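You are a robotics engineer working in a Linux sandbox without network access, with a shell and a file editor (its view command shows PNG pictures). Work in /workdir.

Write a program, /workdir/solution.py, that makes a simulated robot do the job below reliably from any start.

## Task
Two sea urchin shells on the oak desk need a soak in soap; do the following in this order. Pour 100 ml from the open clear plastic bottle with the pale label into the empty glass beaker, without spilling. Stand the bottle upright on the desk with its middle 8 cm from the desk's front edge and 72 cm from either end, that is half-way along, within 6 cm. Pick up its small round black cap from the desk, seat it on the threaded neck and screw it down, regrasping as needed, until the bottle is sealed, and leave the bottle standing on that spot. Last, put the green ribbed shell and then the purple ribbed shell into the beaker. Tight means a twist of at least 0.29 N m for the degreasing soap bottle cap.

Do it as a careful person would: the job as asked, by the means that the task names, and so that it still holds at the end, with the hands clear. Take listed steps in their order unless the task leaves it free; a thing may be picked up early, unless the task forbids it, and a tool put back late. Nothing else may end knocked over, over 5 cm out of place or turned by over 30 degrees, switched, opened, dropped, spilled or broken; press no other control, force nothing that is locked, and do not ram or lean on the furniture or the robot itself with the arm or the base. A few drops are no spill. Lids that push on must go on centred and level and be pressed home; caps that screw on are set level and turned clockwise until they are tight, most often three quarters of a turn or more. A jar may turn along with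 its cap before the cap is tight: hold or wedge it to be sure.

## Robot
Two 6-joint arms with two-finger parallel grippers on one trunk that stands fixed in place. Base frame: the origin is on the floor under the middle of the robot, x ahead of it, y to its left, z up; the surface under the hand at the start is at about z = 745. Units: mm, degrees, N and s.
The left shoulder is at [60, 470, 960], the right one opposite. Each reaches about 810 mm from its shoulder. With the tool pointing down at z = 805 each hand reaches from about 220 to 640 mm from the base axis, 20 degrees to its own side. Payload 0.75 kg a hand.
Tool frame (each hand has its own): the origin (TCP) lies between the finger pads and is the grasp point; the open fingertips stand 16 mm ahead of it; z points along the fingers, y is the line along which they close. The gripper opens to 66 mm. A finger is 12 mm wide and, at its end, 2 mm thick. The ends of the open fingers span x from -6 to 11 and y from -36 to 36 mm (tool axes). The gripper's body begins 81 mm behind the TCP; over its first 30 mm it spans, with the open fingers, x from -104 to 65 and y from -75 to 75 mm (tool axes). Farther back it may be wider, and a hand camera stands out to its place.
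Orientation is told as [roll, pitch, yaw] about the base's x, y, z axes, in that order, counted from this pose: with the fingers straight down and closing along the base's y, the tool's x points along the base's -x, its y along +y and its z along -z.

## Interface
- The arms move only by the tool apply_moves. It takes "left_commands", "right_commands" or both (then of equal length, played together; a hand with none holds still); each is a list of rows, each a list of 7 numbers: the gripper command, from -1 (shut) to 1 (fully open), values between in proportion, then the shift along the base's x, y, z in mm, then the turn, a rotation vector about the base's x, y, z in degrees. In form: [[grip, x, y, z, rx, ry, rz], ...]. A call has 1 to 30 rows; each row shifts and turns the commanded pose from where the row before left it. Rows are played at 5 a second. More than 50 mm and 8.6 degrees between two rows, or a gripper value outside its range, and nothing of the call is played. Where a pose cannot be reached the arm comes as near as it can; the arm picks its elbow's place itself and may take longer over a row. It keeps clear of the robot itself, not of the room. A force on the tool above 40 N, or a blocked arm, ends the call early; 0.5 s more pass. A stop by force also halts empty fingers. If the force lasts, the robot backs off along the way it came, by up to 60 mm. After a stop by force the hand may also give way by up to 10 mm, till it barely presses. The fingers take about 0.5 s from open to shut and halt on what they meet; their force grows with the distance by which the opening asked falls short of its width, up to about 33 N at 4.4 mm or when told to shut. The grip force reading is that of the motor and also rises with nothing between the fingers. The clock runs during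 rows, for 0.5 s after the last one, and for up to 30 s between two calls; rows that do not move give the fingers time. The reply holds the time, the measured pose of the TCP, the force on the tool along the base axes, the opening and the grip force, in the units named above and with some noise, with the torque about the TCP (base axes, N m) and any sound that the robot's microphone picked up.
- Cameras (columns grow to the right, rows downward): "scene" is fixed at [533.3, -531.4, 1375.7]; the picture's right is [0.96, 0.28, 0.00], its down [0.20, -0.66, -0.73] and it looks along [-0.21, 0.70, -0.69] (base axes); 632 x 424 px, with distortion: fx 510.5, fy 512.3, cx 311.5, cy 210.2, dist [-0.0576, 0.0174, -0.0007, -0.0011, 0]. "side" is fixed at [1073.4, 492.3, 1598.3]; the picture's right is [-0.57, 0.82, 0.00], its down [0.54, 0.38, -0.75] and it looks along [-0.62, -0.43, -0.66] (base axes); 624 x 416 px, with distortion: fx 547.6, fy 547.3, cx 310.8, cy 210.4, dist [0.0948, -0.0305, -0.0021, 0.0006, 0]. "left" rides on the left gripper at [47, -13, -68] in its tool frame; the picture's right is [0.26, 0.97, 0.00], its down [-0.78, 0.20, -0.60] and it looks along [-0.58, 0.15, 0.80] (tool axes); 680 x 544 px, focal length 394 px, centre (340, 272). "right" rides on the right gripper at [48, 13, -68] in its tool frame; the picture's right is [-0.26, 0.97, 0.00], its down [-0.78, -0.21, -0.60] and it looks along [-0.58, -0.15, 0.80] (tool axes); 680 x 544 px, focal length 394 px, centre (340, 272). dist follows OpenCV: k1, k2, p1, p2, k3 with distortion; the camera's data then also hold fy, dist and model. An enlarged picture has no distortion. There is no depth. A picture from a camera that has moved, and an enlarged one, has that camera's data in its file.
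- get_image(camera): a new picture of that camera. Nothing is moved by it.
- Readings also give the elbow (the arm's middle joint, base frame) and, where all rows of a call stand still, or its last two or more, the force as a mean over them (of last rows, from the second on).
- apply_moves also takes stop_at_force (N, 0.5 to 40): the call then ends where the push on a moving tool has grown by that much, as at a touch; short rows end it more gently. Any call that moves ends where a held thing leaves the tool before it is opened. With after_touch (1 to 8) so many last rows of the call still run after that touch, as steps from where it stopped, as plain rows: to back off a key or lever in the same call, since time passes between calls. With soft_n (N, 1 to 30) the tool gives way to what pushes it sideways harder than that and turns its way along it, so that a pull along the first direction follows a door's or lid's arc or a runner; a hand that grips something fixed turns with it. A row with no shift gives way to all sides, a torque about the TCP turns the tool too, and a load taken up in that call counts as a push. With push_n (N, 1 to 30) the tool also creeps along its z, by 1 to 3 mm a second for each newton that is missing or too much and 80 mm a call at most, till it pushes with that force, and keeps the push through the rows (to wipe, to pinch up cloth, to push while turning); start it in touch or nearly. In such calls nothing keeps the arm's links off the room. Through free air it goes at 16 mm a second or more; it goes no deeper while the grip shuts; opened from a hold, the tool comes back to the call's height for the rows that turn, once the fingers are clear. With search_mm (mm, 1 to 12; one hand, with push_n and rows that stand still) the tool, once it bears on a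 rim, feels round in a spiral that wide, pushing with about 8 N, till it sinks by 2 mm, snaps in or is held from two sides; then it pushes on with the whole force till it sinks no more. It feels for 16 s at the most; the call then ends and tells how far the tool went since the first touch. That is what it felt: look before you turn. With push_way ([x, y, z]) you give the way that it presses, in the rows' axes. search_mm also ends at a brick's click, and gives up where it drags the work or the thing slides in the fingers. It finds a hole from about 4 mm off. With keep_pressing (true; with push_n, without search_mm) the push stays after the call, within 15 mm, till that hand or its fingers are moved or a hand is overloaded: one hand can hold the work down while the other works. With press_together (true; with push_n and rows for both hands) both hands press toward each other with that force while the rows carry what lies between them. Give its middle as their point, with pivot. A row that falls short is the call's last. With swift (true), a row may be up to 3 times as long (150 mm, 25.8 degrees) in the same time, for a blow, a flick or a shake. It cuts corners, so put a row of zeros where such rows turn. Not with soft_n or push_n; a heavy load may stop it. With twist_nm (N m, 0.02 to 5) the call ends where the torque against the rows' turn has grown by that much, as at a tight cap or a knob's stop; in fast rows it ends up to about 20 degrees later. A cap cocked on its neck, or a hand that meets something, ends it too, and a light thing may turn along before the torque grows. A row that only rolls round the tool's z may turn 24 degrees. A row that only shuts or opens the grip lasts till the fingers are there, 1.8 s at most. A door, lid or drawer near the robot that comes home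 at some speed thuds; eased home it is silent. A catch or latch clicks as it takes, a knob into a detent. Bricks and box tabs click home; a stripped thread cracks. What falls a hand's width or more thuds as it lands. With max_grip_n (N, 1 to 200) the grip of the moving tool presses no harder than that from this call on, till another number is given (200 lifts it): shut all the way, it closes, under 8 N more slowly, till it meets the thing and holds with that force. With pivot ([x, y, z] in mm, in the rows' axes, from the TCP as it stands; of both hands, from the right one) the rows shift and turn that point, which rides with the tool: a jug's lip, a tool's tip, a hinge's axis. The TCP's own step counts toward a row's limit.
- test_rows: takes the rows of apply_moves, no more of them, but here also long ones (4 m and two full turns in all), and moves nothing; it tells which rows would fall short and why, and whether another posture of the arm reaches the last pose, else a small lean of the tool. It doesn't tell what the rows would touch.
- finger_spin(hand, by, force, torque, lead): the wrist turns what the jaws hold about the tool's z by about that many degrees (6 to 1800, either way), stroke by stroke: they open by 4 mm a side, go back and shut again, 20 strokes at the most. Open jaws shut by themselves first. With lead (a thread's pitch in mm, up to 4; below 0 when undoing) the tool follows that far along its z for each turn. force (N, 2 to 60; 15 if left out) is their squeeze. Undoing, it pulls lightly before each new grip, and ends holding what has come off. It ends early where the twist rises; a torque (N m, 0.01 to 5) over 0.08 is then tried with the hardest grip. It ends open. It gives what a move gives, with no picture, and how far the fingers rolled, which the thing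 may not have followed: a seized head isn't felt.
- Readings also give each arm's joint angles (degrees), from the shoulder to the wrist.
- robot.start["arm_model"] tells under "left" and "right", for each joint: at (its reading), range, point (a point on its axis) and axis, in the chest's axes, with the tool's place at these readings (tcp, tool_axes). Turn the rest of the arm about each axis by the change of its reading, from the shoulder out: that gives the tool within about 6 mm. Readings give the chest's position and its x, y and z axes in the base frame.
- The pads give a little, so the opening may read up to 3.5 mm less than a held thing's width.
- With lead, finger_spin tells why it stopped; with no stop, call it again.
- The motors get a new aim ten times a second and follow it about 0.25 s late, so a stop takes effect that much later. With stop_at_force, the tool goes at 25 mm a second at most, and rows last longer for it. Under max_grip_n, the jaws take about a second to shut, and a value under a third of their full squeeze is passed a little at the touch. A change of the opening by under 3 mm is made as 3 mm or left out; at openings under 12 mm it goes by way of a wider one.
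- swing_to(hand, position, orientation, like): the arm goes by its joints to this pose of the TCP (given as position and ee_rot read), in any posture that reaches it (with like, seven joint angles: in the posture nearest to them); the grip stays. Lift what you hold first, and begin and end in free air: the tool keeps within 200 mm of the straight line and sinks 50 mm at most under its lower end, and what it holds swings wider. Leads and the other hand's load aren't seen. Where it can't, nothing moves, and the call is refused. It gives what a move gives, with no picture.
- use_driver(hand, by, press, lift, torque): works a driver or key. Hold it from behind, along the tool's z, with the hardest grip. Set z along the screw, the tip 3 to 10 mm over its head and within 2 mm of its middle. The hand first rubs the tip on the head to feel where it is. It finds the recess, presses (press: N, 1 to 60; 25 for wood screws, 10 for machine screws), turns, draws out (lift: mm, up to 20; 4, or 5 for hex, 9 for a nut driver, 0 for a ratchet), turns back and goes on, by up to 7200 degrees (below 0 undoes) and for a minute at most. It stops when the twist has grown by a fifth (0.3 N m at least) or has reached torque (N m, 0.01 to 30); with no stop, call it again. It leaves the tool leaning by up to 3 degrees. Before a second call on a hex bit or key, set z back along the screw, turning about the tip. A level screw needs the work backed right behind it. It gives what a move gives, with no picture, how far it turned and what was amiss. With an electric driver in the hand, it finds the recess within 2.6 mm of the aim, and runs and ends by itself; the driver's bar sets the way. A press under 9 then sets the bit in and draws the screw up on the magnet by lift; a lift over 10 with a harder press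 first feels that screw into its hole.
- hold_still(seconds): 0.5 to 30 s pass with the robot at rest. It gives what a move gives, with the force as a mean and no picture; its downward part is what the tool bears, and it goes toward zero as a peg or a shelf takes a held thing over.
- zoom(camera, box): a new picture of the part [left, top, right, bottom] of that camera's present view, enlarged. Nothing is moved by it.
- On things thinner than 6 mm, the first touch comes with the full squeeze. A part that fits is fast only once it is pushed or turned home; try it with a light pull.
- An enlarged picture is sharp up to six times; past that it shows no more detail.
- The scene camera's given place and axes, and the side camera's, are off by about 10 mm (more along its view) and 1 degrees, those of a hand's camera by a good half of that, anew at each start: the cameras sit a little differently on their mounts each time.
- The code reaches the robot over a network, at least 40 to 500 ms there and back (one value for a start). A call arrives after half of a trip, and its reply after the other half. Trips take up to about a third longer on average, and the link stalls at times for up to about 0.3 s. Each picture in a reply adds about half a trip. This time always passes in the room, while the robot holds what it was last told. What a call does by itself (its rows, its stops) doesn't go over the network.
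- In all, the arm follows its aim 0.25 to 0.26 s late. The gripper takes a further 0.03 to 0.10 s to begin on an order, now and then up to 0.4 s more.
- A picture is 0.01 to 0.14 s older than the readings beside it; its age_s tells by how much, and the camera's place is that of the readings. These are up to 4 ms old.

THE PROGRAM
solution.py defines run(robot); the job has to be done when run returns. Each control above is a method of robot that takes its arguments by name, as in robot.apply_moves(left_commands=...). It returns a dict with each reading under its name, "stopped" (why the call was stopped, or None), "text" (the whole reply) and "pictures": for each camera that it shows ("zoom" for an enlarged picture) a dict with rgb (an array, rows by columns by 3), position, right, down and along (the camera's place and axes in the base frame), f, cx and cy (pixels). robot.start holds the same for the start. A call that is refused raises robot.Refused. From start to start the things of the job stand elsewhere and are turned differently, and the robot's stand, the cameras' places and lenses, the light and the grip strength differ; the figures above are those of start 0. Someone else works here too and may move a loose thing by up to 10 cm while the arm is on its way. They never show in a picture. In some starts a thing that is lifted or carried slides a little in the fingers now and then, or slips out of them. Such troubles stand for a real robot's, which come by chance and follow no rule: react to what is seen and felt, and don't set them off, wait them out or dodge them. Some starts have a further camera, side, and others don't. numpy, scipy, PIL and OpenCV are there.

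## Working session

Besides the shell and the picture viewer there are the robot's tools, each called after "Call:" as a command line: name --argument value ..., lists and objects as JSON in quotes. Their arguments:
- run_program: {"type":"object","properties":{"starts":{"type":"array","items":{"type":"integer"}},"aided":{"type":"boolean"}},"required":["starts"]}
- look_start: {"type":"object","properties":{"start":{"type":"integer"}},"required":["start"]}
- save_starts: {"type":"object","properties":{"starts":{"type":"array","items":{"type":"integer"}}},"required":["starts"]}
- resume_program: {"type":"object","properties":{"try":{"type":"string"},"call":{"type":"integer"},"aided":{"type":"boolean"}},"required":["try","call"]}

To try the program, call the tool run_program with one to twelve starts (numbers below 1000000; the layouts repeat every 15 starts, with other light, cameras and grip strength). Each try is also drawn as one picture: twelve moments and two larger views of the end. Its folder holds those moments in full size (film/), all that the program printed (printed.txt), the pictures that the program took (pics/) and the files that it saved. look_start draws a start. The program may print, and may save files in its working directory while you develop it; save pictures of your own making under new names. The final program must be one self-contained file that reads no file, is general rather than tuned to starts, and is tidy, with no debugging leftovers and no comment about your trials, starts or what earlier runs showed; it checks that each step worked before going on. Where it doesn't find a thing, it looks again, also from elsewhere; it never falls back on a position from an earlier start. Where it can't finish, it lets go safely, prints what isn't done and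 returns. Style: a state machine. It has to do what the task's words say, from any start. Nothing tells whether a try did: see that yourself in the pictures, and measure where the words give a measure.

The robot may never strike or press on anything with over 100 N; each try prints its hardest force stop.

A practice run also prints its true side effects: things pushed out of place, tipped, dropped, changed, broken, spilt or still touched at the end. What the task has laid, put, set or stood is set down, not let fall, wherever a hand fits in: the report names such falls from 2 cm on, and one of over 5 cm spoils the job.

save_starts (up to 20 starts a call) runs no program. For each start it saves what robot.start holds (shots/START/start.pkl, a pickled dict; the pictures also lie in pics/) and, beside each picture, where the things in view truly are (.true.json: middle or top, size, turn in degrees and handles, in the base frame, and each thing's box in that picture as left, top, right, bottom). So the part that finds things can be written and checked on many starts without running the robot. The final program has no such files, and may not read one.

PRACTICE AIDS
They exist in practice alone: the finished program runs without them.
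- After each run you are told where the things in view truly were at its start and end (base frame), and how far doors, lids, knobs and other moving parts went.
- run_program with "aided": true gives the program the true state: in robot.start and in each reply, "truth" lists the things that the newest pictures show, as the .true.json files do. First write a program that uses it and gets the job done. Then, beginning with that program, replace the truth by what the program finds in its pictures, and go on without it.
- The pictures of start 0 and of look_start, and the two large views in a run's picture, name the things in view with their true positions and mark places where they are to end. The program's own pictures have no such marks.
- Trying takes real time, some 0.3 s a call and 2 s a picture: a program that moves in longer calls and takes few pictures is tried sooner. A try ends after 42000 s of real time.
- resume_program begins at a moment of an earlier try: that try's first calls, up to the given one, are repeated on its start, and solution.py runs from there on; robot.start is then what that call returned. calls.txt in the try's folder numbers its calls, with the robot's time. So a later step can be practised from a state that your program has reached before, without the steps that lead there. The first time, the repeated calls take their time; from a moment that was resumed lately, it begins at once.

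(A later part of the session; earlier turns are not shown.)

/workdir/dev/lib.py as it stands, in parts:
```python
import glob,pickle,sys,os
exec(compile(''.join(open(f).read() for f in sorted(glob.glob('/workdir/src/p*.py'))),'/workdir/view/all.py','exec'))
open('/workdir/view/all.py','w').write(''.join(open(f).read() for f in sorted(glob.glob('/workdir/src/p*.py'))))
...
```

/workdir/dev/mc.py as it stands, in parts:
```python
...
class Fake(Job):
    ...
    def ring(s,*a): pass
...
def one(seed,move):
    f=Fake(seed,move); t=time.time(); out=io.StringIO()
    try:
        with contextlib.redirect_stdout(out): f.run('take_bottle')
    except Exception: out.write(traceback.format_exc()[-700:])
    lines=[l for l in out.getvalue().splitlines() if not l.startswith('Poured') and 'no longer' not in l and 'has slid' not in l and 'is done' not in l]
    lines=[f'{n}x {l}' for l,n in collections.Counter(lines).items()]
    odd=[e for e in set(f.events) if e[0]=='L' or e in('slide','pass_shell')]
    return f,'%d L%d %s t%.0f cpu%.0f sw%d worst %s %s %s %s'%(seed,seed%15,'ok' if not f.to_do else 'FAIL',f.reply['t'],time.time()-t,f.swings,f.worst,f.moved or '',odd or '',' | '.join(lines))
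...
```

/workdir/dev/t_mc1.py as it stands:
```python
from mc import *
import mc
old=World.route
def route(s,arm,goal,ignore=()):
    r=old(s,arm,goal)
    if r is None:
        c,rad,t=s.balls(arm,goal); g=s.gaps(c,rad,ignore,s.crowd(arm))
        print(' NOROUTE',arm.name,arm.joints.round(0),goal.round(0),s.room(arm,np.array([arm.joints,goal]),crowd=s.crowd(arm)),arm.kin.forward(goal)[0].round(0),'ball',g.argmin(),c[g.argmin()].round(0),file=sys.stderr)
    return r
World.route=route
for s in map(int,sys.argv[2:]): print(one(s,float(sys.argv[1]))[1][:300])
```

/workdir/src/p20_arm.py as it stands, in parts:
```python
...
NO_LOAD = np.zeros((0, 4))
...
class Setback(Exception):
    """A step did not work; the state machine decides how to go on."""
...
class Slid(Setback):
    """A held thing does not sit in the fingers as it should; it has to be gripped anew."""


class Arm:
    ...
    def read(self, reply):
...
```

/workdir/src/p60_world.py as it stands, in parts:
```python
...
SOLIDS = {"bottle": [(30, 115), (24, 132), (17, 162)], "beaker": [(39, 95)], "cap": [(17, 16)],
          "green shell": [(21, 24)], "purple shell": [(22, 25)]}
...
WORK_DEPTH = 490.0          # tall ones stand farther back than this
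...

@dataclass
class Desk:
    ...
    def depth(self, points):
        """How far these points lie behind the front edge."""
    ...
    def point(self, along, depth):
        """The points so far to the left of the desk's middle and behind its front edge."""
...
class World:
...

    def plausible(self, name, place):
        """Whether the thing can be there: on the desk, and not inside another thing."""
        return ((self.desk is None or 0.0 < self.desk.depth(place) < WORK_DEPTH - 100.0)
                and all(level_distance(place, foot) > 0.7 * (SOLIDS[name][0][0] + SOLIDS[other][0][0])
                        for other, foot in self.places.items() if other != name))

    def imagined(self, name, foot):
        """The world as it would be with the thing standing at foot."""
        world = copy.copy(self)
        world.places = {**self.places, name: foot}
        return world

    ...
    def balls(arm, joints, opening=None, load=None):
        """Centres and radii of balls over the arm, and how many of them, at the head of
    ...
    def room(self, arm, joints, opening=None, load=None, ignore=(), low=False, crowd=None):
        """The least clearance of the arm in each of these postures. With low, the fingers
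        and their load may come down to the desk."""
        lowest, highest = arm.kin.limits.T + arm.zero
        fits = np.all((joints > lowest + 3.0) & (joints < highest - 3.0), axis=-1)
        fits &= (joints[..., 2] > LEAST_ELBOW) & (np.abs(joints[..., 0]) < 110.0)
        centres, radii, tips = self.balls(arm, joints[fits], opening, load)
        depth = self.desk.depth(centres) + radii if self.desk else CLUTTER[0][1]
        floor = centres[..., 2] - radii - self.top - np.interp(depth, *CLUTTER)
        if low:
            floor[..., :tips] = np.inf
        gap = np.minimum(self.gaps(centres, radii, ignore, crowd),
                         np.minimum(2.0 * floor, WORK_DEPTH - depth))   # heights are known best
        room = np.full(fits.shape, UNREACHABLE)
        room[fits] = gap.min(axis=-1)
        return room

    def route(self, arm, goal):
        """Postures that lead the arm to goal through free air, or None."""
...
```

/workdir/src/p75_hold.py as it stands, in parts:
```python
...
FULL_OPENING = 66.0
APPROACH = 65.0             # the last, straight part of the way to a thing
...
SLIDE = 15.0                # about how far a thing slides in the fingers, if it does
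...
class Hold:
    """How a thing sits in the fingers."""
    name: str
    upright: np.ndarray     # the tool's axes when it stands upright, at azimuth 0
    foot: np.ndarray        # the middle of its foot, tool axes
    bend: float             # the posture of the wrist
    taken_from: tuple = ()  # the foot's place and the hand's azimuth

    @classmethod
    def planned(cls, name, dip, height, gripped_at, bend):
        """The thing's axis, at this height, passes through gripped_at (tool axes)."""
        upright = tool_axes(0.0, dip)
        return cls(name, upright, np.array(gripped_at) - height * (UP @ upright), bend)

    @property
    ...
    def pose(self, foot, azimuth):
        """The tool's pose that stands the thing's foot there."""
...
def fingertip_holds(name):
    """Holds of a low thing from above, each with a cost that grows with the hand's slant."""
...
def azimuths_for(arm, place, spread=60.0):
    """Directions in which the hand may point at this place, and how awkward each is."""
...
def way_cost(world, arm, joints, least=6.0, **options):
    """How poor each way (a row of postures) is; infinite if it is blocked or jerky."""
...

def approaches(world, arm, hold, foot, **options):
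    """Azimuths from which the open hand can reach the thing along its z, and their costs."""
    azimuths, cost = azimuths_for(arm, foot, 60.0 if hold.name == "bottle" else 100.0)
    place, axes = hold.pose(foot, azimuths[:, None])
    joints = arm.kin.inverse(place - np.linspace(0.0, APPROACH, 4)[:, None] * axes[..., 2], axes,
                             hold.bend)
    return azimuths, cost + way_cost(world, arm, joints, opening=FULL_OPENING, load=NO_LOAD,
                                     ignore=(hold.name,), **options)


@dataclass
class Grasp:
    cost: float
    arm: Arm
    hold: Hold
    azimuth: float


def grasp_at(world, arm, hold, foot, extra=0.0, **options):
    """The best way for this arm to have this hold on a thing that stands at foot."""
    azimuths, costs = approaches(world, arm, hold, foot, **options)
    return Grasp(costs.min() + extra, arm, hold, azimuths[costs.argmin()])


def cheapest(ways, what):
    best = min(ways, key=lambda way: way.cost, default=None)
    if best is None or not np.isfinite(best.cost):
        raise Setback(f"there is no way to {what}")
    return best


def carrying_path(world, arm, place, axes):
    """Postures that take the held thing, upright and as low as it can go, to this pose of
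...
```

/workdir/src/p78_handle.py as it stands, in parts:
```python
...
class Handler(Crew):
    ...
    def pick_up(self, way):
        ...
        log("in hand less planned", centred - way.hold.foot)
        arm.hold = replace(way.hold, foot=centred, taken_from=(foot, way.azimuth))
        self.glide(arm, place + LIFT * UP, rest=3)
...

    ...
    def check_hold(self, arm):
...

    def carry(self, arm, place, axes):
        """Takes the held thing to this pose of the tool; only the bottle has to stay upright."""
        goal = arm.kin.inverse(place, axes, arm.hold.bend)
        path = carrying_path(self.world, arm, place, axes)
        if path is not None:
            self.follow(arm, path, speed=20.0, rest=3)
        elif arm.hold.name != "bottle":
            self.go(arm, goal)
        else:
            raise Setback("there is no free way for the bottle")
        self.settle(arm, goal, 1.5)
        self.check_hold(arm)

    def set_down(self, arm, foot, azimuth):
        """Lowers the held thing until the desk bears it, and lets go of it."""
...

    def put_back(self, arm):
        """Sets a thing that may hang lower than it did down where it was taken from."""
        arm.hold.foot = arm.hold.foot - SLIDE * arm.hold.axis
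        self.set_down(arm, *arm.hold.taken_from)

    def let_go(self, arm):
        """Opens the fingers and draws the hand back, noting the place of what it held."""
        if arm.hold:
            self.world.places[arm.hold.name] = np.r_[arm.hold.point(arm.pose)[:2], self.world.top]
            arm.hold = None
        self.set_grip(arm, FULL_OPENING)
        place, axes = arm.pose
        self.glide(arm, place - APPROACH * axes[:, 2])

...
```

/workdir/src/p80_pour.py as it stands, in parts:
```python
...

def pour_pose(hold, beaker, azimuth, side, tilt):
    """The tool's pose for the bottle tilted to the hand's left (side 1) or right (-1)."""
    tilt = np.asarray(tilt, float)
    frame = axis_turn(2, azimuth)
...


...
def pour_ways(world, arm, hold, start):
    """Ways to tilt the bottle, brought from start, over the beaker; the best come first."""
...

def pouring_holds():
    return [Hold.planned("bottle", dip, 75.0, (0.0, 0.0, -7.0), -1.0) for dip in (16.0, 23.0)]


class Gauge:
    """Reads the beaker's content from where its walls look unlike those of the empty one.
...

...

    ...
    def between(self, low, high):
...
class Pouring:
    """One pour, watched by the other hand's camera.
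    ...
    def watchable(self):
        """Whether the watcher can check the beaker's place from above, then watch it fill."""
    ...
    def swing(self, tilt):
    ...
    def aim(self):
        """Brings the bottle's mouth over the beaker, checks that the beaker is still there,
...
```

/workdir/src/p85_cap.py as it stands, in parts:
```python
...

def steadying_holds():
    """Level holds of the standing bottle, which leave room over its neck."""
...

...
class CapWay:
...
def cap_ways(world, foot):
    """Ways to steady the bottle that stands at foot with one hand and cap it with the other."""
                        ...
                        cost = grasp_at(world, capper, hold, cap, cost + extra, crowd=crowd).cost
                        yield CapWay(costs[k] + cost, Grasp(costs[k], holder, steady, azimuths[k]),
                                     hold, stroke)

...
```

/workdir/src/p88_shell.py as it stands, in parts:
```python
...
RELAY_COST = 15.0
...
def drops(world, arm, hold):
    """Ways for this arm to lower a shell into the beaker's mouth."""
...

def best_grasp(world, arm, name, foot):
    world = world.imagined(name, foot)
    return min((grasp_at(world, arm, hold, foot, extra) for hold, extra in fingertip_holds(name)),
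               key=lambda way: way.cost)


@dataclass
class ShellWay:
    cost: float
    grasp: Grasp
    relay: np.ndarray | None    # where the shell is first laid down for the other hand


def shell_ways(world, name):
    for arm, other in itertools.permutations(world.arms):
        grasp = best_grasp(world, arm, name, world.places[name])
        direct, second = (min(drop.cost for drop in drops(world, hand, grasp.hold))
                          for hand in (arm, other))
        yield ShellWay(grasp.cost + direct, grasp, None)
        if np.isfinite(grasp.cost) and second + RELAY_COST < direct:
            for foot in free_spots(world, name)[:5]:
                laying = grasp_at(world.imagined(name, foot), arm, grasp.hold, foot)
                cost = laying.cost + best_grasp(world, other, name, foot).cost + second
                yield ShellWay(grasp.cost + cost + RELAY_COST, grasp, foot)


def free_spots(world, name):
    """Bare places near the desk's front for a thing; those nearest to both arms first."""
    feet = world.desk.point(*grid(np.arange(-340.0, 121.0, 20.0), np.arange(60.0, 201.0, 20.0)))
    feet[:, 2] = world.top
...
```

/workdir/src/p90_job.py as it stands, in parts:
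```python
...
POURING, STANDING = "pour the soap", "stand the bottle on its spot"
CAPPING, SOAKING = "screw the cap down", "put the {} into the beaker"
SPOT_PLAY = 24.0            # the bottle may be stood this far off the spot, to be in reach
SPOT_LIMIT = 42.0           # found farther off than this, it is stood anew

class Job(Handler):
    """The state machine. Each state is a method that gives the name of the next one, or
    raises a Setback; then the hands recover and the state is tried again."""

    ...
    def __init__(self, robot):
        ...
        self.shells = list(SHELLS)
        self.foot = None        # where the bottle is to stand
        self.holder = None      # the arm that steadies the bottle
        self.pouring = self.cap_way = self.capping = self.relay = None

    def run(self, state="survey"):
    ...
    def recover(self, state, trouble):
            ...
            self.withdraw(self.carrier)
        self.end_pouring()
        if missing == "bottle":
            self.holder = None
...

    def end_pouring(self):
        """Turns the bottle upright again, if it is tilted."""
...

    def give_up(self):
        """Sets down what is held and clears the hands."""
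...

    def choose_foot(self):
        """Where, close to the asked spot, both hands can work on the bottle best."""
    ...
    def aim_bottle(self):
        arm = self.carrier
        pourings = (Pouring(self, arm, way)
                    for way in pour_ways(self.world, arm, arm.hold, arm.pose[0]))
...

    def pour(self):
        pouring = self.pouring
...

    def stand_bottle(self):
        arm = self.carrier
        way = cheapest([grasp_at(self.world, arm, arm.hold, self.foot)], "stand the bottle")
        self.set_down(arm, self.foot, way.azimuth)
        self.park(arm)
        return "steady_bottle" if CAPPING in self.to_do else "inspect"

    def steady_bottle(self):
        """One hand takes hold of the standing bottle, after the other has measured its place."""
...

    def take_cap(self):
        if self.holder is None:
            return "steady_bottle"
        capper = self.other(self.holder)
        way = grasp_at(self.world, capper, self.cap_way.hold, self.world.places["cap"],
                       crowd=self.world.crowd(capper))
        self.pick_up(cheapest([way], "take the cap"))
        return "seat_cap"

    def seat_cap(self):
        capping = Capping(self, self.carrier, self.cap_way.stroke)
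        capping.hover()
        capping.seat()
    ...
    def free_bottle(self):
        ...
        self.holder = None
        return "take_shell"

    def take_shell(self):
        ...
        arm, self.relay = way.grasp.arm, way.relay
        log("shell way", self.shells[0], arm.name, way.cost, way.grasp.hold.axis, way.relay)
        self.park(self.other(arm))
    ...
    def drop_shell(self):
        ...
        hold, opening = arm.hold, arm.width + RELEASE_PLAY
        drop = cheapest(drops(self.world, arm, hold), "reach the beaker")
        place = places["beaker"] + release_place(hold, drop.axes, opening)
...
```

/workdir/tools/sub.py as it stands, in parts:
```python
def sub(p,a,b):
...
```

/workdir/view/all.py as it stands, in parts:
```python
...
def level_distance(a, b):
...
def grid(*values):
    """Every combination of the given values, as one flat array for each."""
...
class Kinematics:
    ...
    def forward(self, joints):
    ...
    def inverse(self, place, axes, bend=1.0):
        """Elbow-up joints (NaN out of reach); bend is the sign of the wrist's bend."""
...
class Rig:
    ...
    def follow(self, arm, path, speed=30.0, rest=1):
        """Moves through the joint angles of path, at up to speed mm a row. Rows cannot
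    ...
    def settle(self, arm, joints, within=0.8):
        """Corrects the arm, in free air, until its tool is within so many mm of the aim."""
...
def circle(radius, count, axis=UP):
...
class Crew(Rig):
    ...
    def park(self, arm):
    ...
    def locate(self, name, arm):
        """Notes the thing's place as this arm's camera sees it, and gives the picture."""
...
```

```bash
cd /workdir/dev; export OMP_NUM_THREADS=1; sed -i "s/ and 'is done' not in l\]/ and 'is done' not in l and 'Not done' not in l and 'been moved' not in l]/" mc.py; time timeout 570 python mc.py 300 540 1 | cut -c1-230
```

```text
311 L11 FAIL t47 cpu5 sw4 worst (35.0, 'take_bottle')   9x Setback in aim_bottle: there is no free way for the bottle
344 L14 ok t269 cpu4 sw7 worst (-11.6, 'aim_bottle') ('beaker', [-3.0, 66.0])  
347 L2 ok t333 cpu3 sw10 worst (-25.2, 'aim_bottle') ('beaker', [71.0, 39.0]) ['pass_shell'] 
361 L1 FAIL t86 cpu4 sw2 worst (-32.0, 'aim_bottle') ('beaker', [13.0, 73.0])  8x Setback in aim_bottle: there is no way to pour
374 L14 ok t283 cpu4 sw13 worst (-8.0, 'aim_bottle') ('beaker', [-17.0, 92.0])  
385 L10 ok t269 cpu4 sw6 worst (-20.2, 'aim_bottle') ('beaker', [77.0, 40.0])  
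392 L2 FAIL t178 cpu3 sw8 worst (-1.5, 'aim_bottle') ('beaker', [-46.0, 87.0]) ['slide'] 9x Setback in stand_bottle: there is no way to stand the bottle
408 L3 ok t281 cpu3 sw14 worst (-19.1, 'aim_bottle') ('beaker', [-20.0, 95.0])  
410 L5 FAIL t87 cpu6 sw2 worst (-32.0, 'aim_bottle') ('beaker', [34.0, 94.0])  8x Setback in aim_bottle: there is no way to pour
422 L2 ok t278 cpu4 sw6 worst (-32.0, 'aim_bottle') ('beaker', [68.0, -46.0])  
431 L11 ok t279 cpu4 sw5 worst (-17.4, 'aim_bottle') ('beaker', [-20.0, -85.0])  
434 L14 ok t267 cpu3 sw6 worst (-25.8, 'aim_bottle') ('beaker', [59.0, 53.0])  
439 L4 ok t266 cpu4 sw6 worst (-27.1, 'aim_bottle') ('beaker', [-0.0, 99.0])  
444 L9 FAIL t84 cpu5 sw2 worst (-20.2, 'aim_bottle') ('beaker', [-5.0, 65.0])  8x Setback in aim_bottle: there is no way to pour
471 L6 FAIL t117 cpu2 sw2 worst (10.2, 'pour') ('beaker', [-81.0, 55.0])  9x Setback in stand_bottle: there is no way to stand the bottle
493 L13 ok t277 cpu4 sw12 worst (-3.2, 'aim_bottle') ('beaker', [-21.0, 66.0])  
499 L4 ok t316 cpu7 sw9 worst (-5.4, 'aim_bottle') ('beaker', [24.0, 32.0]) ['slide'] 
522 L12 FAIL t144 cpu3 sw8 worst (10.2, 'pour') ('cap', [2.0, -71.0])  8x Setback in take_cap: there is no way to take the cap
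528 L3 FAIL t131 cpu3 sw6 worst (10.2, 'pour') ('cap', [-27.0, -43.0])  8x Setback in take_cap: there is no way to take the cap
530 L5 FAIL t139 cpu4 sw7 worst (10.2, 'pour') ('cap', [29.0, -28.0])  8x Setback in take_cap: there is no way to take the cap
9 fail of 240
real	8m39.799s
user	16m54.942s
sys	0m4.645s
```

```bash
cd /workdir/tools; cat > /tmp/e5.py <<'E'
from sub import *
import re,glob
for f in glob.glob('/workdir/src/p*.py'):
    s=open(f).read(); open(f,'w').write(re.sub(r'\bSlid\b','BadHold',s))
sub('src/p20_arm.py','"""A held thing does not sit in the fingers as it should; it has to be gripped anew."""','"""A held thing has slid, or its hold does not serve: it has to be gripped anew."""')
sub('src/p60_world.py','''        centres, radii, tips = self.balls(arm, joints[fits], opening, load)
''','''        if load is None and arm.hold and arm.hold.name == "bottle":
            fits &= (arm.kin.forward(joints)[1] @ arm.hold.axis)[..., 2] > 0.8     # upright enough
        centres, radii, tips = self.balls(arm, joints[fits], opening, load)
''')
between('src/p78_handle.py','    def carry(self','    def set_down','''    def carry(self, arm, place, axes):
        """Takes the held thing to this pose of the tool, low over the desk if it can."""
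        goal = arm.kin.inverse(place, axes, arm.hold.bend)
        path = carrying_path(self.world, arm, place, axes)
        if path is None:
            path = self.world.route(arm, goal)
        if path is None:
            raise BadHold(f"there is no free way for the {arm.hold.name}")
        self.follow(arm, path, speed=20.0, rest=3)
        self.settle(arm, goal, 1.5)
        self.check_hold(arm)

''')
between('src/p78_handle.py','    def put_back','    def let_go','''    def put_back(self, arm):
        """Sets the held thing, which may hang lower than it did, down on a free place: where
        it was taken from, or near there."""
        hold = arm.hold
        feet = np.vstack([hold.taken_from, self.world.free_spots(hold.name)])
        ways = [grasp_at(self.world, arm, hold, foot, 0.2 * level_distance(foot, hold.taken_from))
                for foot in feet]
        way = cheapest(ways, f"lay the {hold.name} down")
        arm.hold = replace(hold, foot=hold.foot - SLIDE * hold.axis)
        self.set_down(arm, way.foot, way.azimuth)

''')
sub('src/p78_handle.py','taken_from=(foot, way.azimuth)','taken_from=foot')
sub('src/p75_hold.py','''    taken_from: tuple = ()  # the foot's place and the hand's azimuth
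''','''    taken_from: np.ndarray | None = None
''')
between('src/p75_hold.py','def approaches','def cheapest','''def approaches(world, arm, hold, foot, **options):
    """Azimuths from which the open hand can reach the thing along its z, and their costs."""
    azimuths, cost = azimuths_for(arm, foot, 60.0 if hold.name == "bottle" else 100.0)
    place, axes = hold.pose(foot, azimuths[:, None])
    joints = arm.kin.inverse(place - np.linspace(0.0, APPROACH, 4)[:, None] * axes[..., 2], axes,
                             hold.bend)
    cost += way_cost(world, arm, joints, opening=FULL_OPENING, load=NO_LOAD, ignore=(hold.name,),
                     **options)
    return azimuths, cost if world.fits(hold.name, foot) else cost + np.inf


@dataclass
class Grasp:
    cost: float
    arm: Arm
    hold: Hold
    foot: np.ndarray
    azimuth: float


def grasp_at(world, arm, hold, foot, extra=0.0, **options):
    """The best way for this arm to have this hold on a thing that stands at foot."""
    azimuths, costs = approaches(world, arm, hold, foot, **options)
    return Grasp(costs.min() + extra, arm, hold, foot, azimuths[costs.argmin()])


''')
sub('src/p75_hold.py','''def cheapest(ways, what):''','''def cheapest(ways, what, failure=Setback):''')
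sub('src/p75_hold.py','''raise Setback(f"there is no way to {what}")''','''raise failure(f"there is no way to {what}")''')
sub('src/p85_cap.py','''                        yield CapWay(costs[k] + cost, Grasp(costs[k], holder, steady, azimuths[k]),
                                     hold, stroke)''','''                        steadying = Grasp(costs[k], holder, steady, foot, azimuths[k])
                        yield CapWay(costs[k] + cost, steadying, hold, stroke)''')
between('src/p60_world.py','    def plausible','    def imagined','''    def leeway(self, name, feet):
        """The gap between the thing, if it stood at each of feet, and the nearest other."""
        gaps = [level_distance(feet, foot) - SOLIDS[name][0][0] - SOLIDS[other][0][0]
                for other, foot in self.places.items() if other != name]
        return np.min([np.full(feet.shape[:-1], np.inf), *gaps], axis=0)

    def plausible(self, name, place):
        """Whether the thing can be there: on the desk, and not inside another thing."""
        return ((self.desk is None or 0.0 < self.desk.depth(place) < WORK_DEPTH - 100.0)
                and self.leeway(name, place) > -15.0)

    def fits(self, name, foot):
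        """Whether the thing stands at foot already, or has room to be stood there."""
        return np.array_equal(self.places.get(name), foot) or self.leeway(name, foot) > 12.0

    def free_spots(self, name):
        """Bare places near the desk's front for a thing; those nearest to both arms first."""
        feet = self.desk.point(*grid(np.arange(-340.0, 121.0, 30.0), np.arange(70.0, 201.0, 30.0)))
        feet[:, 2] = self.top
        leeway = self.leeway(name, feet)
        reach = np.max([level_distance(feet, arm.kin.shoulder) for arm in self.arms], axis=0)
        order = np.argsort(reach + 2.0 * (80.0 - leeway).clip(0.0))
        return feet[order[leeway[order] > 30.0]]

''')
between('src/p88_shell.py','\n\ndef free_spots',None,'\n')
between('src/p88_shell.py','def best_grasp',None,'''def best_grasp(world, arm, name, foot):
    return min((grasp_at(world, arm, hold, foot, extra) for hold, extra in fingertip_holds(name)),
               key=lambda way: way.cost)


@dataclass
class ShellWay:
    cost: float
    grasp: Grasp
    relay: Grasp | None     # how the shell is first laid down for the other hand


def shell_ways(world, name):
    for arm, other in itertools.permutations(world.arms):
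        grasp = best_grasp(world, arm, name, world.places[name])
        direct, second = (min(drop.cost for drop in drops(world, hand, grasp.hold))
                          for hand in (arm, other))
        yield ShellWay(grasp.cost + direct, grasp, None)
        if np.isfinite(grasp.cost) and second + RELAY_COST < direct:
            for foot in world.free_spots(name)[:5]:
                relay = grasp_at(world, arm, grasp.hold, foot)
                cost = relay.cost + best_grasp(world, other, name, foot).cost + second
                yield ShellWay(grasp.cost + cost + RELAY_COST, grasp, relay)

''')
between('src/p90_job.py','    def choose_foot','    def pour(self','''    def feet(self):
        """Places for the bottle, on or near the asked spot, each with the cost of the work
        that is left to do round it."""
        spot = np.r_[self.world.desk.spot[:2], self.world.top]
        for foot in np.vstack([spot, *(spot + circle(radius, 8) for radius in SPOT_PLAY)]):
            world = self.world.imagined("bottle", foot)
            cost = (level_distance(foot, spot) / 14.0) ** 2
            if CAPPING in self.to_do:
                cost += least_cost(cap_ways(world, foot))
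            for name in self.shells:
                cost += min(least_cost(best_grasp(world, arm, name, world.places[name])
                                       for arm in self.arms), 200.0)
            yield foot, cost

    def standing(self, arm, hold, feet):
        """The best way to stand the bottle, held like this, on one of feet."""
        return min((grasp_at(self.world, arm, hold, foot, cost) for foot, cost in feet),
                   key=lambda way: way.cost)

    def take_bottle(self):
        world, ways, feet = self.world, [], list(self.feet())
        foot, to_pour = world.places["bottle"], POURING in self.to_do
        for tried, (arm, hold) in zip(self.holds_tried, itertools.product(self.arms, POURING_HOLDS)):
            cost = 25.0 * tried + self.standing(arm, hold, feet).cost
            if to_pour:
                cost += least_cost(pour_ways(world, arm, hold, foot))
            ways.append(grasp_at(world, arm, hold, foot, cost))
        way = cheapest(ways, "take the bottle")
        if to_pour:
            self.locate("beaker", way.arm)
        self.pick_up(way)
        self.holds_tried += [other is way for other in ways]
        self.ring("lifted", way.arm)
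        return "aim_bottle" if to_pour else "stand_bottle"

    def aim_bottle(self):
        arm = self.carrier
        pourings = (Pouring(self, arm, way)
                    for way in pour_ways(self.world, arm, arm.hold, arm.pose[0]))
        self.pouring = next((pouring for pouring in pourings if pouring.watchable()), None)
        if self.pouring is None:
            raise BadHold("there is no way to pour")
        self.pouring.aim()
        return "pour"

''')
between('src/p90_job.py','    def stand_bottle','    def steady_bottle','''    def stand_bottle(self):
        arm = self.carrier
        way = cheapest([self.standing(arm, arm.hold, self.feet())], "stand the bottle", BadHold)
        self.set_down(arm, way.foot, way.azimuth)
        self.park(arm)
        return "steady_bottle" if CAPPING in self.to_do else "inspect"

''')
sub('src/p90_job.py','''        self.foot = None        # where the bottle is to stand
''','''        self.holds_tried = np.zeros(2 * len(POURING_HOLDS))
''')
between('src/p90_job.py','SPOT_PLAY =','\n\nclass Job','''SPOT_PLAY = (22.0, 38.0)    # the bottle may be stood so far off the spot, to be in reach
SPOT_LIMIT = 47.0           # found farther off than this, it is stood anew
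''')
between('src/p90_job.py','    def take_cap','    def seat_cap','''    def take_cap(self):
        if self.holder is None:
            return "steady_bottle"
        capper = self.other(self.holder)
        way = grasp_at(self.world, capper, self.cap_way.hold, self.world.places["cap"],
                       crowd=self.world.crowd(capper))
        if not np.isfinite(way.cost):
            return "free_bottle"
        self.pick_up(way)
        return "seat_cap"

''')
sub('src/p90_job.py','''        self.holder = None
        return "take_shell"
''','''        self.holder = None
        return "steady_bottle" if CAPPING in self.to_do else "take_shell"
''')
between('src/p90_job.py','''        arm = self.carrier
        way = cheapest([grasp_at(self.world, arm, arm.hold, self.relay)]''','''        return "take_shell"''','''        self.set_down(self.carrier, self.relay.foot, self.relay.azimuth)
''')
sub('src/p90_job.py','''"reach the beaker")''','''"reach the beaker", BadHold)''')
sub('src/p90_job.py','way.grasp.hold.axis, way.relay)','way.grasp.hold.axis, way.relay and way.relay.foot)')
sub('src/p90_job.py','''        self.end_pouring()
        if missing == "bottle":''','''        self.end_pouring(rise=70.0 * (missing == "beaker"))
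        if missing == "bottle":''')
between('src/p90_job.py','    def end_pouring','    def give_up','''    def end_pouring(self, rise=0.0):
        """Turns the bottle upright again, so much higher than it was, if it is tilted."""
        pouring, self.pouring = self.pouring, None
        if pouring and pouring.tilt and self.carrier:
            pouring.beaker = pouring.beaker + rise * UP
            pouring.swing(0.0)

''')
between('src/p80_pour.py','def pouring_holds','class Gauge','')
sub('src/p80_pour.py','''

def pour_pose''','''POURING_HOLDS = [Hold.planned("bottle", dip, 75.0, (0.0, 0.0, -5.0), -1.0) for dip in (16.0, 23.0)]


def pour_pose''')
between('src/p85_cap.py','def steadying_holds','@dataclass','''# Level holds of the standing bottle, which leave room over its neck.
STEADYING_HOLDS = [Hold.planned("bottle", dip, height, (0.0, 0.0, -2.0), -1.0)
                   for dip, height in ((9.0, 80.0), (16.0, 72.0))]


''')
sub('src/p85_cap.py','steadying_holds()','STEADYING_HOLDS')
sub('src/p75_hold.py','def cheapest','''def least_cost(ways):
    return min((way.cost for way in ways), default=np.inf)


def cheapest''')
E
PYTHONPATH=/workdir/tools python /tmp/e5.py; cd ../dev; export OMP_NUM_THREADS=1; python t_mc1.py 1 311 344 361 392 410 444 471 522 528 530 0 2>&1 | cut -c1-260
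```

```text
311 L11 ok t284 cpu13 sw6 worst (10.2, 'pour') ('beaker', [37.0, -17.0])  
344 L14 ok t270 cpu11 sw7 worst (4.1, 'aim_bottle') ('beaker', [-3.0, 66.0])  
361 L1 FAIL t252 cpu17 sw17 worst (-17.7, 'aim_bottle') ('beaker', [13.0, 73.0])  4x Setback in aim_bottle: there is no way to pour
392 L2 FAIL t182 cpu22 sw8 worst (-6.9, 'take_bottle') ('beaker', [-46.0, 87.0]) ['slide'] 1x Setback in stand_bottle: there is no way to stand the bottle | 9x Setback in take_bottle: there is no way to take the bottle
410 L5 FAIL t253 cpu31 sw20 worst (-17.7, 'aim_bottle') ('beaker', [34.0, 94.0])  4x Setback in aim_bottle: there is no way to pour
444 L9 FAIL t236 cpu21 sw16 worst (-13.6, 'aim_bottle') ('beaker', [-5.0, 65.0])  4x Setback in aim_bottle: there is no way to pour
471 L6 ok t275 cpu8 sw4 worst (10.2, 'pour') ('beaker', [-81.0, 55.0])  
522 L12 ok t375 cpu12 sw13 worst (10.2, 'pour') ('cap', [2.0, -71.0]) ['slide'] 
528 L3 ok t319 cpu10 sw10 worst (10.2, 'pour') ('cap', [-27.0, -43.0]) ['slide'] 
530 L5 ok t298 cpu13 sw11 worst (10.2, 'pour') ('cap', [29.0, -28.0])  
0 L0 ok t355 cpu12 sw6 worst (10.2, 'pour') ('purple shell', [53.0, 60.0]) ['pass_shell'] 
```

```bash
cd /workdir; wc -l src/*.py dev/*.py; cat src/p00_head.py src/p10_geom.py src/p20_arm.py
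```

```text
    25 src/p00_head.py
   154 src/p10_geom.py
   175 src/p20_arm.py
   108 src/p30_calib.py
   117 src/p40_rig.py
   215 src/p50_sight.py
   204 src/p60_world.py
   178 src/p70_crew.py
   137 src/p75_hold.py
   129 src/p78_handle.py
   240 src/p80_pour.py
   178 src/p85_cap.py
    83 src/p88_shell.py
   291 src/p90_job.py
    11 dev/cal_all.py
    50 dev/errs.py
    33 dev/fit.py
    37 dev/kin.py
   101 dev/lib.py
    97 dev/mc.py
     8 dev/mkcache.py
    90 dev/sfm.py
    12 dev/t_cal.py
    19 dev/t_crop.py
    44 dev/t_desk.py
     7 dev/t_edge.py
     9 dev/t_find.py
    18 dev/t_g2.py
     5 dev/t_gauge.py
    17 dev/t_grip.py
    10 dev/t_head.py
    21 dev/t_kin.py
    18 dev/t_map.py
    11 dev/t_mc1.py
    14 dev/t_mouth.py
    16 dev/t_obj.py
    19 dev/t_obs.py
    13 dev/t_own.py
    16 dev/t_plan.py
     6 dev/t_plan2.py
    13 dev/t_plate.py
    28 dev/t_prof.py
     7 dev/t_pv.py
    14 dev/t_pv2.py
    16 dev/t_reach.py
    20 dev/t_rep.py
    18 dev/t_rep2.py
    13 dev/t_rep3.py
    52 dev/t_rich.py
     9 dev/t_rim.py
     5 dev/t_show.py
    12 dev/t_unroll.py
    14 dev/t_w.py
  3157 total
"""Pour soap into a beaker, stand and cap the bottle, and put two shells in to soak.

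The hand cameras first calibrate the arms (the zero errors of the joints and the
cameras' mounts), so that things can be measured and reached to about a millimetre.
A state machine (class Job) then does the steps in turn and checks each of them.
Units are mm, degrees, N and ml; places are in the robot's base frame.
"""
import collections
import contextlib
import copy
import itertools
from dataclasses import dataclass, replace

import cv2
import numpy as np
from scipy import ndimage, sparse
from scipy.optimize import least_squares
from scipy.sparse.csgraph import dijkstra
from scipy.spatial.distance import cdist
from scipy.spatial.transform import Rotation


POUR_ML = 100.0
DESK_HEIGHT, DESK_LENGTH = 745.0, 1440.0
SPOT_DEPTH = 80.0           # the bottle is to stand this far from the desk's front edge

# ---------------------------------------------------------------------------
# Geometry
# ---------------------------------------------------------------------------

UP = np.array([0.0, 0.0, 1.0])
LEVEL = np.eye(3)[:2]                       # the two level directions
TOOL_DOWN = np.diag([-1.0, 1.0, -1.0])      # the tool's axes at orientation [0, 0, 0]


def axis_turn(axis, angle):
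    """Rotation about base axis 0, 1 or 2; angle may be an array."""
    angle = np.radians(angle)
    cos, sin = np.cos(angle), np.sin(angle)
    i, j = (axis + 1) % 3, (axis + 2) % 3
    turn = np.zeros(np.shape(angle) + (3, 3))
    turn[..., axis, axis] = 1.0
    turn[..., i, i] = turn[..., j, j] = cos
    turn[..., j, i], turn[..., i, j] = sin, -sin
    return turn


def from_rotvec(vector):
    return Rotation.from_rotvec(np.array(vector, float), degrees=True).as_matrix()


def to_rotvec(turn):
    return Rotation.from_matrix(turn).as_rotvec(degrees=True)


def flipped(matrix):
    return np.swapaxes(matrix, -1, -2)


def to_turned(axes):
    """Angles between the successive orientations of a stack."""
    return np.linalg.norm(to_rotvec(axes[1:] @ flipped(axes[:-1])), axis=1)


def unit(vector):
    return vector / np.maximum(np.linalg.norm(vector, axis=-1, keepdims=True), 1e-9)


def heading(angle):
    """Level unit vector at this angle from the base's x."""
    angle = np.radians(angle)
    return np.stack([np.cos(angle), np.sin(angle), np.zeros_like(angle)], axis=-1)


def bearing(vector):
    return np.degrees(np.arctan2(vector[..., 1], vector[..., 0]))


def wrapped(angle):
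    return (angle + 180.0) % 360.0 - 180.0


def level_distance(a, b):
    return np.linalg.norm((np.asarray(a) - b)[..., :2], axis=-1)


def tool_axes(azimuth, dip, roll=0.0):
    """Axes of a tool that points towards azimuth, dip below level, rolled about its z."""
    return axis_turn(2, azimuth) @ axis_turn(1, dip - 90.0) @ TOOL_DOWN @ axis_turn(2, roll)


def grid(*values):
    """Every combination of the given values, as one flat array for each."""
    return [part.ravel() for part in np.meshgrid(*map(np.float64, values), indexing="ij")]


class Kinematics:
    """Closed-form kinematics of one arm. Joint vectors have six angles, counted the
    same way round on both arms; all methods also take stacks of them."""

    USED = [0, 1, 3, 4, 5, 6]               # of the seven joint readings
    FLANGE = np.array([[0.0, 0.0, 1.0], [0.0, 1.0, 0.0], [-1.0, 0.0, 0.0]])

    def __init__(self, model, chest):
        points = np.array(model["point"]) + chest
        self.shoulder, elbow, wrist = points[1], points[3], points[5]
        mirror = np.sign(model["axis"][0][2])
        self.signs = np.array([mirror, 1.0, 1.0, mirror, 1.0, mirror])
        self.limits = np.sort(np.array(model["range"])[self.USED] * self.signs[:, None])
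        self.upper_arm = np.linalg.norm(elbow - self.shoulder)
        self.forearm = np.linalg.norm(wrist - elbow)
        self.hand = np.linalg.norm(np.array(model["tcp"]) + chest - wrist)
        lean = np.degrees(np.arccos((elbow - self.shoulder)[2] / self.upper_arm))
        ahead = (elbow - self.shoulder) @ heading(mirror * model["at"][0])
        self.crank = np.copysign(lean, ahead) - model["at"][1]

    def from_reading(self, angles):
        return np.array(angles, float)[self.USED] * self.signs

    def to_reading(self, joints):
        return np.insert(joints * self.signs, 2, 0.0).tolist()

    def chain(self, joints):
        """TCP, tool axes, and the elbow's and the wrist's places."""
        joints = np.moveaxis(np.asarray(joints, float), -1, 0)
        waist = axis_turn(2, joints[0])
        upper = waist @ axis_turn(1, joints[1] + self.crank)
        fore = waist @ axis_turn(1, joints[1] + joints[2] - 90.0)
        elbow = self.shoulder + self.upper_arm * upper[..., 2]
        wrist = elbow + self.forearm * fore[..., 0]
        axes = (fore @ axis_turn(0, joints[3]) @ axis_turn(1, joints[4])
                @ axis_turn(0, joints[5]) @ self.FLANGE)
        return wrist + self.hand * axes[..., 2], axes, elbow, wrist

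    def forward(self, joints):
        return self.chain(joints)[:2]

    def inverse(self, place, axes, bend=1.0):
        """Elbow-up joints (NaN out of reach); bend is the sign of the wrist's bend."""
        span = place - self.hand * axes[..., 2] - self.shoulder
        out, far = np.hypot(span[..., 0], span[..., 1]), np.linalg.norm(span, axis=-1)
        a, b = self.upper_arm, self.forearm
        with np.errstate(invalid="ignore"):
            at_shoulder = np.degrees(np.arccos((a * a + far * far - b * b) / (2 * a * far)))
            at_elbow = np.degrees(np.arccos((a * a + b * b - far * far) / (2 * a * b)))
        waist = bearing(span)
        shoulder = np.degrees(np.arctan2(out, span[..., 2])) - at_shoulder - self.crank
        elbow = 180.0 - at_elbow + self.crank
        fore = axis_turn(2, waist) @ axis_turn(1, shoulder + elbow - 90.0)
        rest = flipped(fore) @ axes @ self.FLANGE.T
        roll = np.arctan2(bend * rest[..., 1, 0], -bend * rest[..., 2, 0])
        pitch = bend * np.arccos(np.clip(rest[..., 0, 0], -1.0, 1.0))
        spin = np.arctan2(bend * rest[..., 0, 1], bend * rest[..., 0, 2])
        return np.stack([waist, shoulder, elbow, *np.degrees([roll, pitch, spin])], axis=-1)

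    def straight(self, poses, bend):
        """Closely spaced joints on the straight lines through these (place, axes)."""
        parts = []
        for (start, start_axes), (end, end_axes) in zip(poses, poses[1:]):
            turn = to_rotvec(end_axes @ start_axes.T)
            count = int(max(np.linalg.norm(end - start), 2.0 * np.linalg.norm(turn)) / 6.0) + 2
            share = np.linspace(0.0, 1.0, count)[1:, None]
            parts.append(self.inverse(start + share * (end - start),
                                      from_rotvec(share * turn) @ start_axes, bend))
        return np.vstack(parts)

    def weight_torques(self, joints):
        """Rough torque (N m) that the arm's own weight puts on each joint."""
        _, axes, elbow, wrist = self.chain(joints)
        hinge = heading(joints[0] + 90.0)
        along = unit(wrist - elbow)
        spindles = [UP, hinge, hinge, along, from_rotvec(along * joints[3]) @ hinge, axes[:, 2]]
        pivots = [self.shoulder, self.shoulder, elbow, wrist, wrist, wrist]
        masses = [(0.0, self.shoulder), (0.8, 0.32 * self.shoulder + 0.68 * elbow),
                  (0.8, 0.65 * elbow + 0.35 * wrist), (0.3, 0.16 * elbow + 0.84 * wrist),
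                  (0.4, wrist + 47.0 * axes[:, 2]), (0.85, wrist + axes @ [-20.0, 0.0, 115.0])]
        return np.array([sum(-9.81e-3 * kg * np.cross(at - pivots[j], UP) @ spindles[j]
                             for kg, at in masses[j:]) for j in range(6)])


# ---------------------------------------------------------------------------
# Arms and cameras
# ---------------------------------------------------------------------------

NO_LOAD = np.zeros((0, 4))
BEST_SIGHT = np.array([18.0, 0.0, 16.0])    # the hand's camera looks past this, tool axes


class Setback(Exception):
    """A step did not work; the state machine decides how to go on."""


class Missing(Setback):
    """A thing is not where it was thought to be."""

    def __init__(self, name, how="is no longer where it was"):
        super().__init__(f"the {name} {how}")
        self.name = name


class BadHold(Setback):
    """A held thing has slid, or its hold does not serve: it has to be gripped anew."""


class Arm:
    """What is known of one arm: its readings, its calibration and its last order.

    The joints are soft and sticky, so each order leads the wanted angle by the joint's
    sag and friction. What that estimate misses is learnt from the readings."""

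    SAG = np.array([0.0, 0.13, 0.075, 0.4, 0.3, 0.0])           # degrees per N m
    STICK = np.array([0.10, 0.45, 0.38, 0.13, 0.18, 0.14])      # degrees
    STICK_PER_LOAD = np.array([0.0, 0.055, 0.0, 0.0, 0.0, 0.0])
    MOST_EXTRA_LEAD = 1.5

    def __init__(self, name, start):
        self.name = name
        self.side = 1.0 if name == "left" else -1.0
        self.kin = Kinematics(start["arm_model"][name], np.array(start["chest position"]))
        self.zero = np.zeros(6)             # true joint angles less the readings
        self.mount = np.zeros(6)            # the camera's true shift and turn, tool axes
        self.grip = 1.0
        self.hold = None                    # how a held thing sits in the fingers
        self.home = self.kin.inverse(np.array([300.0, self.side * 480.0, 1100.0]), TOOL_DOWN)
        self.way = np.ones(6)               # which way each joint last moved
        self.extra_lead = np.zeros((2, 6))  # learnt, for moving down and up
        self.read(start)
        self.resync()
        place, axes = self.pose
        self.read_camera = (start["pictures"][name]["position"] - place) @ axes

    def read(self, reply):
        self.read_place = np.array(reply[self.name + "_position"], float)
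        self.width = reply[self.name + "_width"]
        self.force = np.array(reply.get(self.name + "_mean force", reply[self.name + "_force"]))
        self.moment = np.array(reply[self.name + "_moment"])
        motor = self.kin.from_reading(reply[self.name + "_joint angles"])
        places = self.kin.forward(motor + np.vstack([np.zeros(6), 0.1 * np.eye(6)]))[0]
        slopes = (places[1:] - places[0]).T / 0.1
        self.motor = motor + np.linalg.pinv(slopes) @ (self.read_place - places[0])

    def resync(self):
        """Takes up the order anew after the robot has changed it by itself."""
        self.order = self.motor - self.SAG * self.kin.weight_torques(self.motor)

    @property
    def joints(self):
        return self.motor + self.zero

    @property
    def pose(self):
        return self.kin.forward(self.joints)

    @property
    def load(self):
        """Balls over what the hand holds, tool axes."""
        return self.hold.load if self.hold else NO_LOAD

    @property
    def camera(self):
        """The camera's place in tool axes."""
        return self.read_camera + self.mount[:3]

    def solve(self, place, axes):
        """Joints for this pose in the arm's present posture."""
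        return self.kin.inverse(place, axes, np.sign(self.joints[4]))

    def lead(self, motor, way):
        weight = self.kin.weight_torques(motor)
        stick = self.STICK + self.STICK_PER_LOAD * np.abs(weight)
        return way * stick - self.SAG * weight + np.where(way > 0, *self.extra_lead[::-1])

    def orders_along(self, path):
        """The orders that make the joints follow a path of true angles."""
        orders, last = [], self.motor
        for motor in np.asarray(path) - self.zero:
            moves = np.abs(motor - last) > 0.03
            self.way = np.where(moves, np.sign(motor - last), self.way)
            last = np.where(moves, motor, last)
            orders.append(motor + self.lead(motor, self.way))
        return np.array(orders)

    def learn(self):
        """Called at rest in free air: keeps what the last lead lacked."""
        missed = self.order - self.motor - self.lead(self.motor, self.way)
        self.extra_lead[(self.way > 0).astype(int), np.arange(6)] += 0.8 * missed
        self.extra_lead = self.extra_lead.clip(-self.MOST_EXTRA_LEAD, self.MOST_EXTRA_LEAD)

    @property
    def astray(self):
        """Whether the tool is far from where it was ordered to be."""
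        places, axes = self.kin.forward(np.array([self.order, self.motor]))
        return np.linalg.norm(places[1] - places[0]) > 40.0 or to_turned(axes)[0] > 10.0

    def playable(self, orders):
        """These orders, with more put between them where a step is too long for a row."""
        chain = np.vstack([self.order, orders])
        places, axes = self.kin.forward(chain)
        sizes = np.maximum(np.linalg.norm(np.diff(places, axis=0), axis=1) / 46.0,
                           to_turned(axes) / 8.2)
        return np.vstack([np.linspace(a, b, int(size) + 2)[1:]
                          for a, b, size in zip(chain, chain[1:], sizes)])

    def rows(self, orders):
        """Rows of apply_moves that lead from the last order through these."""
        places, axes = self.kin.forward(np.vstack([self.order, orders]))
        turns = to_rotvec(axes[1:] @ flipped(axes[:-1]))
        grips = np.full((len(orders), 1), self.grip)
        return np.hstack([grips, np.diff(places, axis=0), turns]).tolist()

    def true_camera(self, motor, origin, axes, errors=None):
        """Where the hand's camera truly is, given its place as read (also for stacks)."""
        zero, mount = (self.zero, self.mount) if errors is None else (errors[:6], errors[6:])
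        read_place, read_axes = self.kin.forward(motor)
        place, tool = self.kin.forward(motor + zero)
        offset = np.einsum("...ji,...j->...i", read_axes, origin - read_place) + mount[:3]
        return (place + np.einsum("...ij,...j->...i", tool, offset),
                tool @ from_rotvec(mount[3:]) @ flipped(read_axes) @ axes)


class View:
    """One picture with its pinhole camera."""

    def __init__(self, picture, arm=None):
        self.rgb = np.ascontiguousarray(picture["rgb"])
        self.focal = np.array([picture["f"], picture.get("fy", picture["f"])], float)
        self.centre = np.array([picture["cx"], picture["cy"]]) - 0.5
        if np.any(picture.get("dist", 0.0)):
            matrix = np.vstack([np.column_stack([np.diag(self.focal), self.centre]), UP])
            self.rgb = cv2.undistort(self.rgb, matrix, np.array(picture["dist"], float))
        axes = np.column_stack([picture["right"], picture["down"], picture["along"]])
        self.read_origin = np.array(picture["position"], float)
        self.read_axes = Rotation.from_matrix(axes).as_matrix()
        self.arm = arm
        if arm:
            self.motor, self.width = arm.motor, arm.width
        self.place()

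    def place(self):
        """Sets the camera's pose from the arm's present calibration."""
        self.origin, self.axes, self.tones = self.read_origin, self.read_axes, None
        if self.arm:
            self.origin, self.axes = self.arm.true_camera(self.motor, self.origin, self.axes)

    def project(self, points):
        local = (np.asarray(points, float) - self.origin) @ self.axes
        depth = local[..., 2:]
        return np.where(depth > 1.0, local[..., :2] / np.maximum(depth, 1.0) * self.focal
                        + self.centre, -1e5)

    def local_rays(self, pixels):
        flat = (np.asarray(pixels, float) - self.centre) / self.focal
        return unit(np.concatenate([flat, np.ones_like(flat[..., :1])], axis=-1))
```

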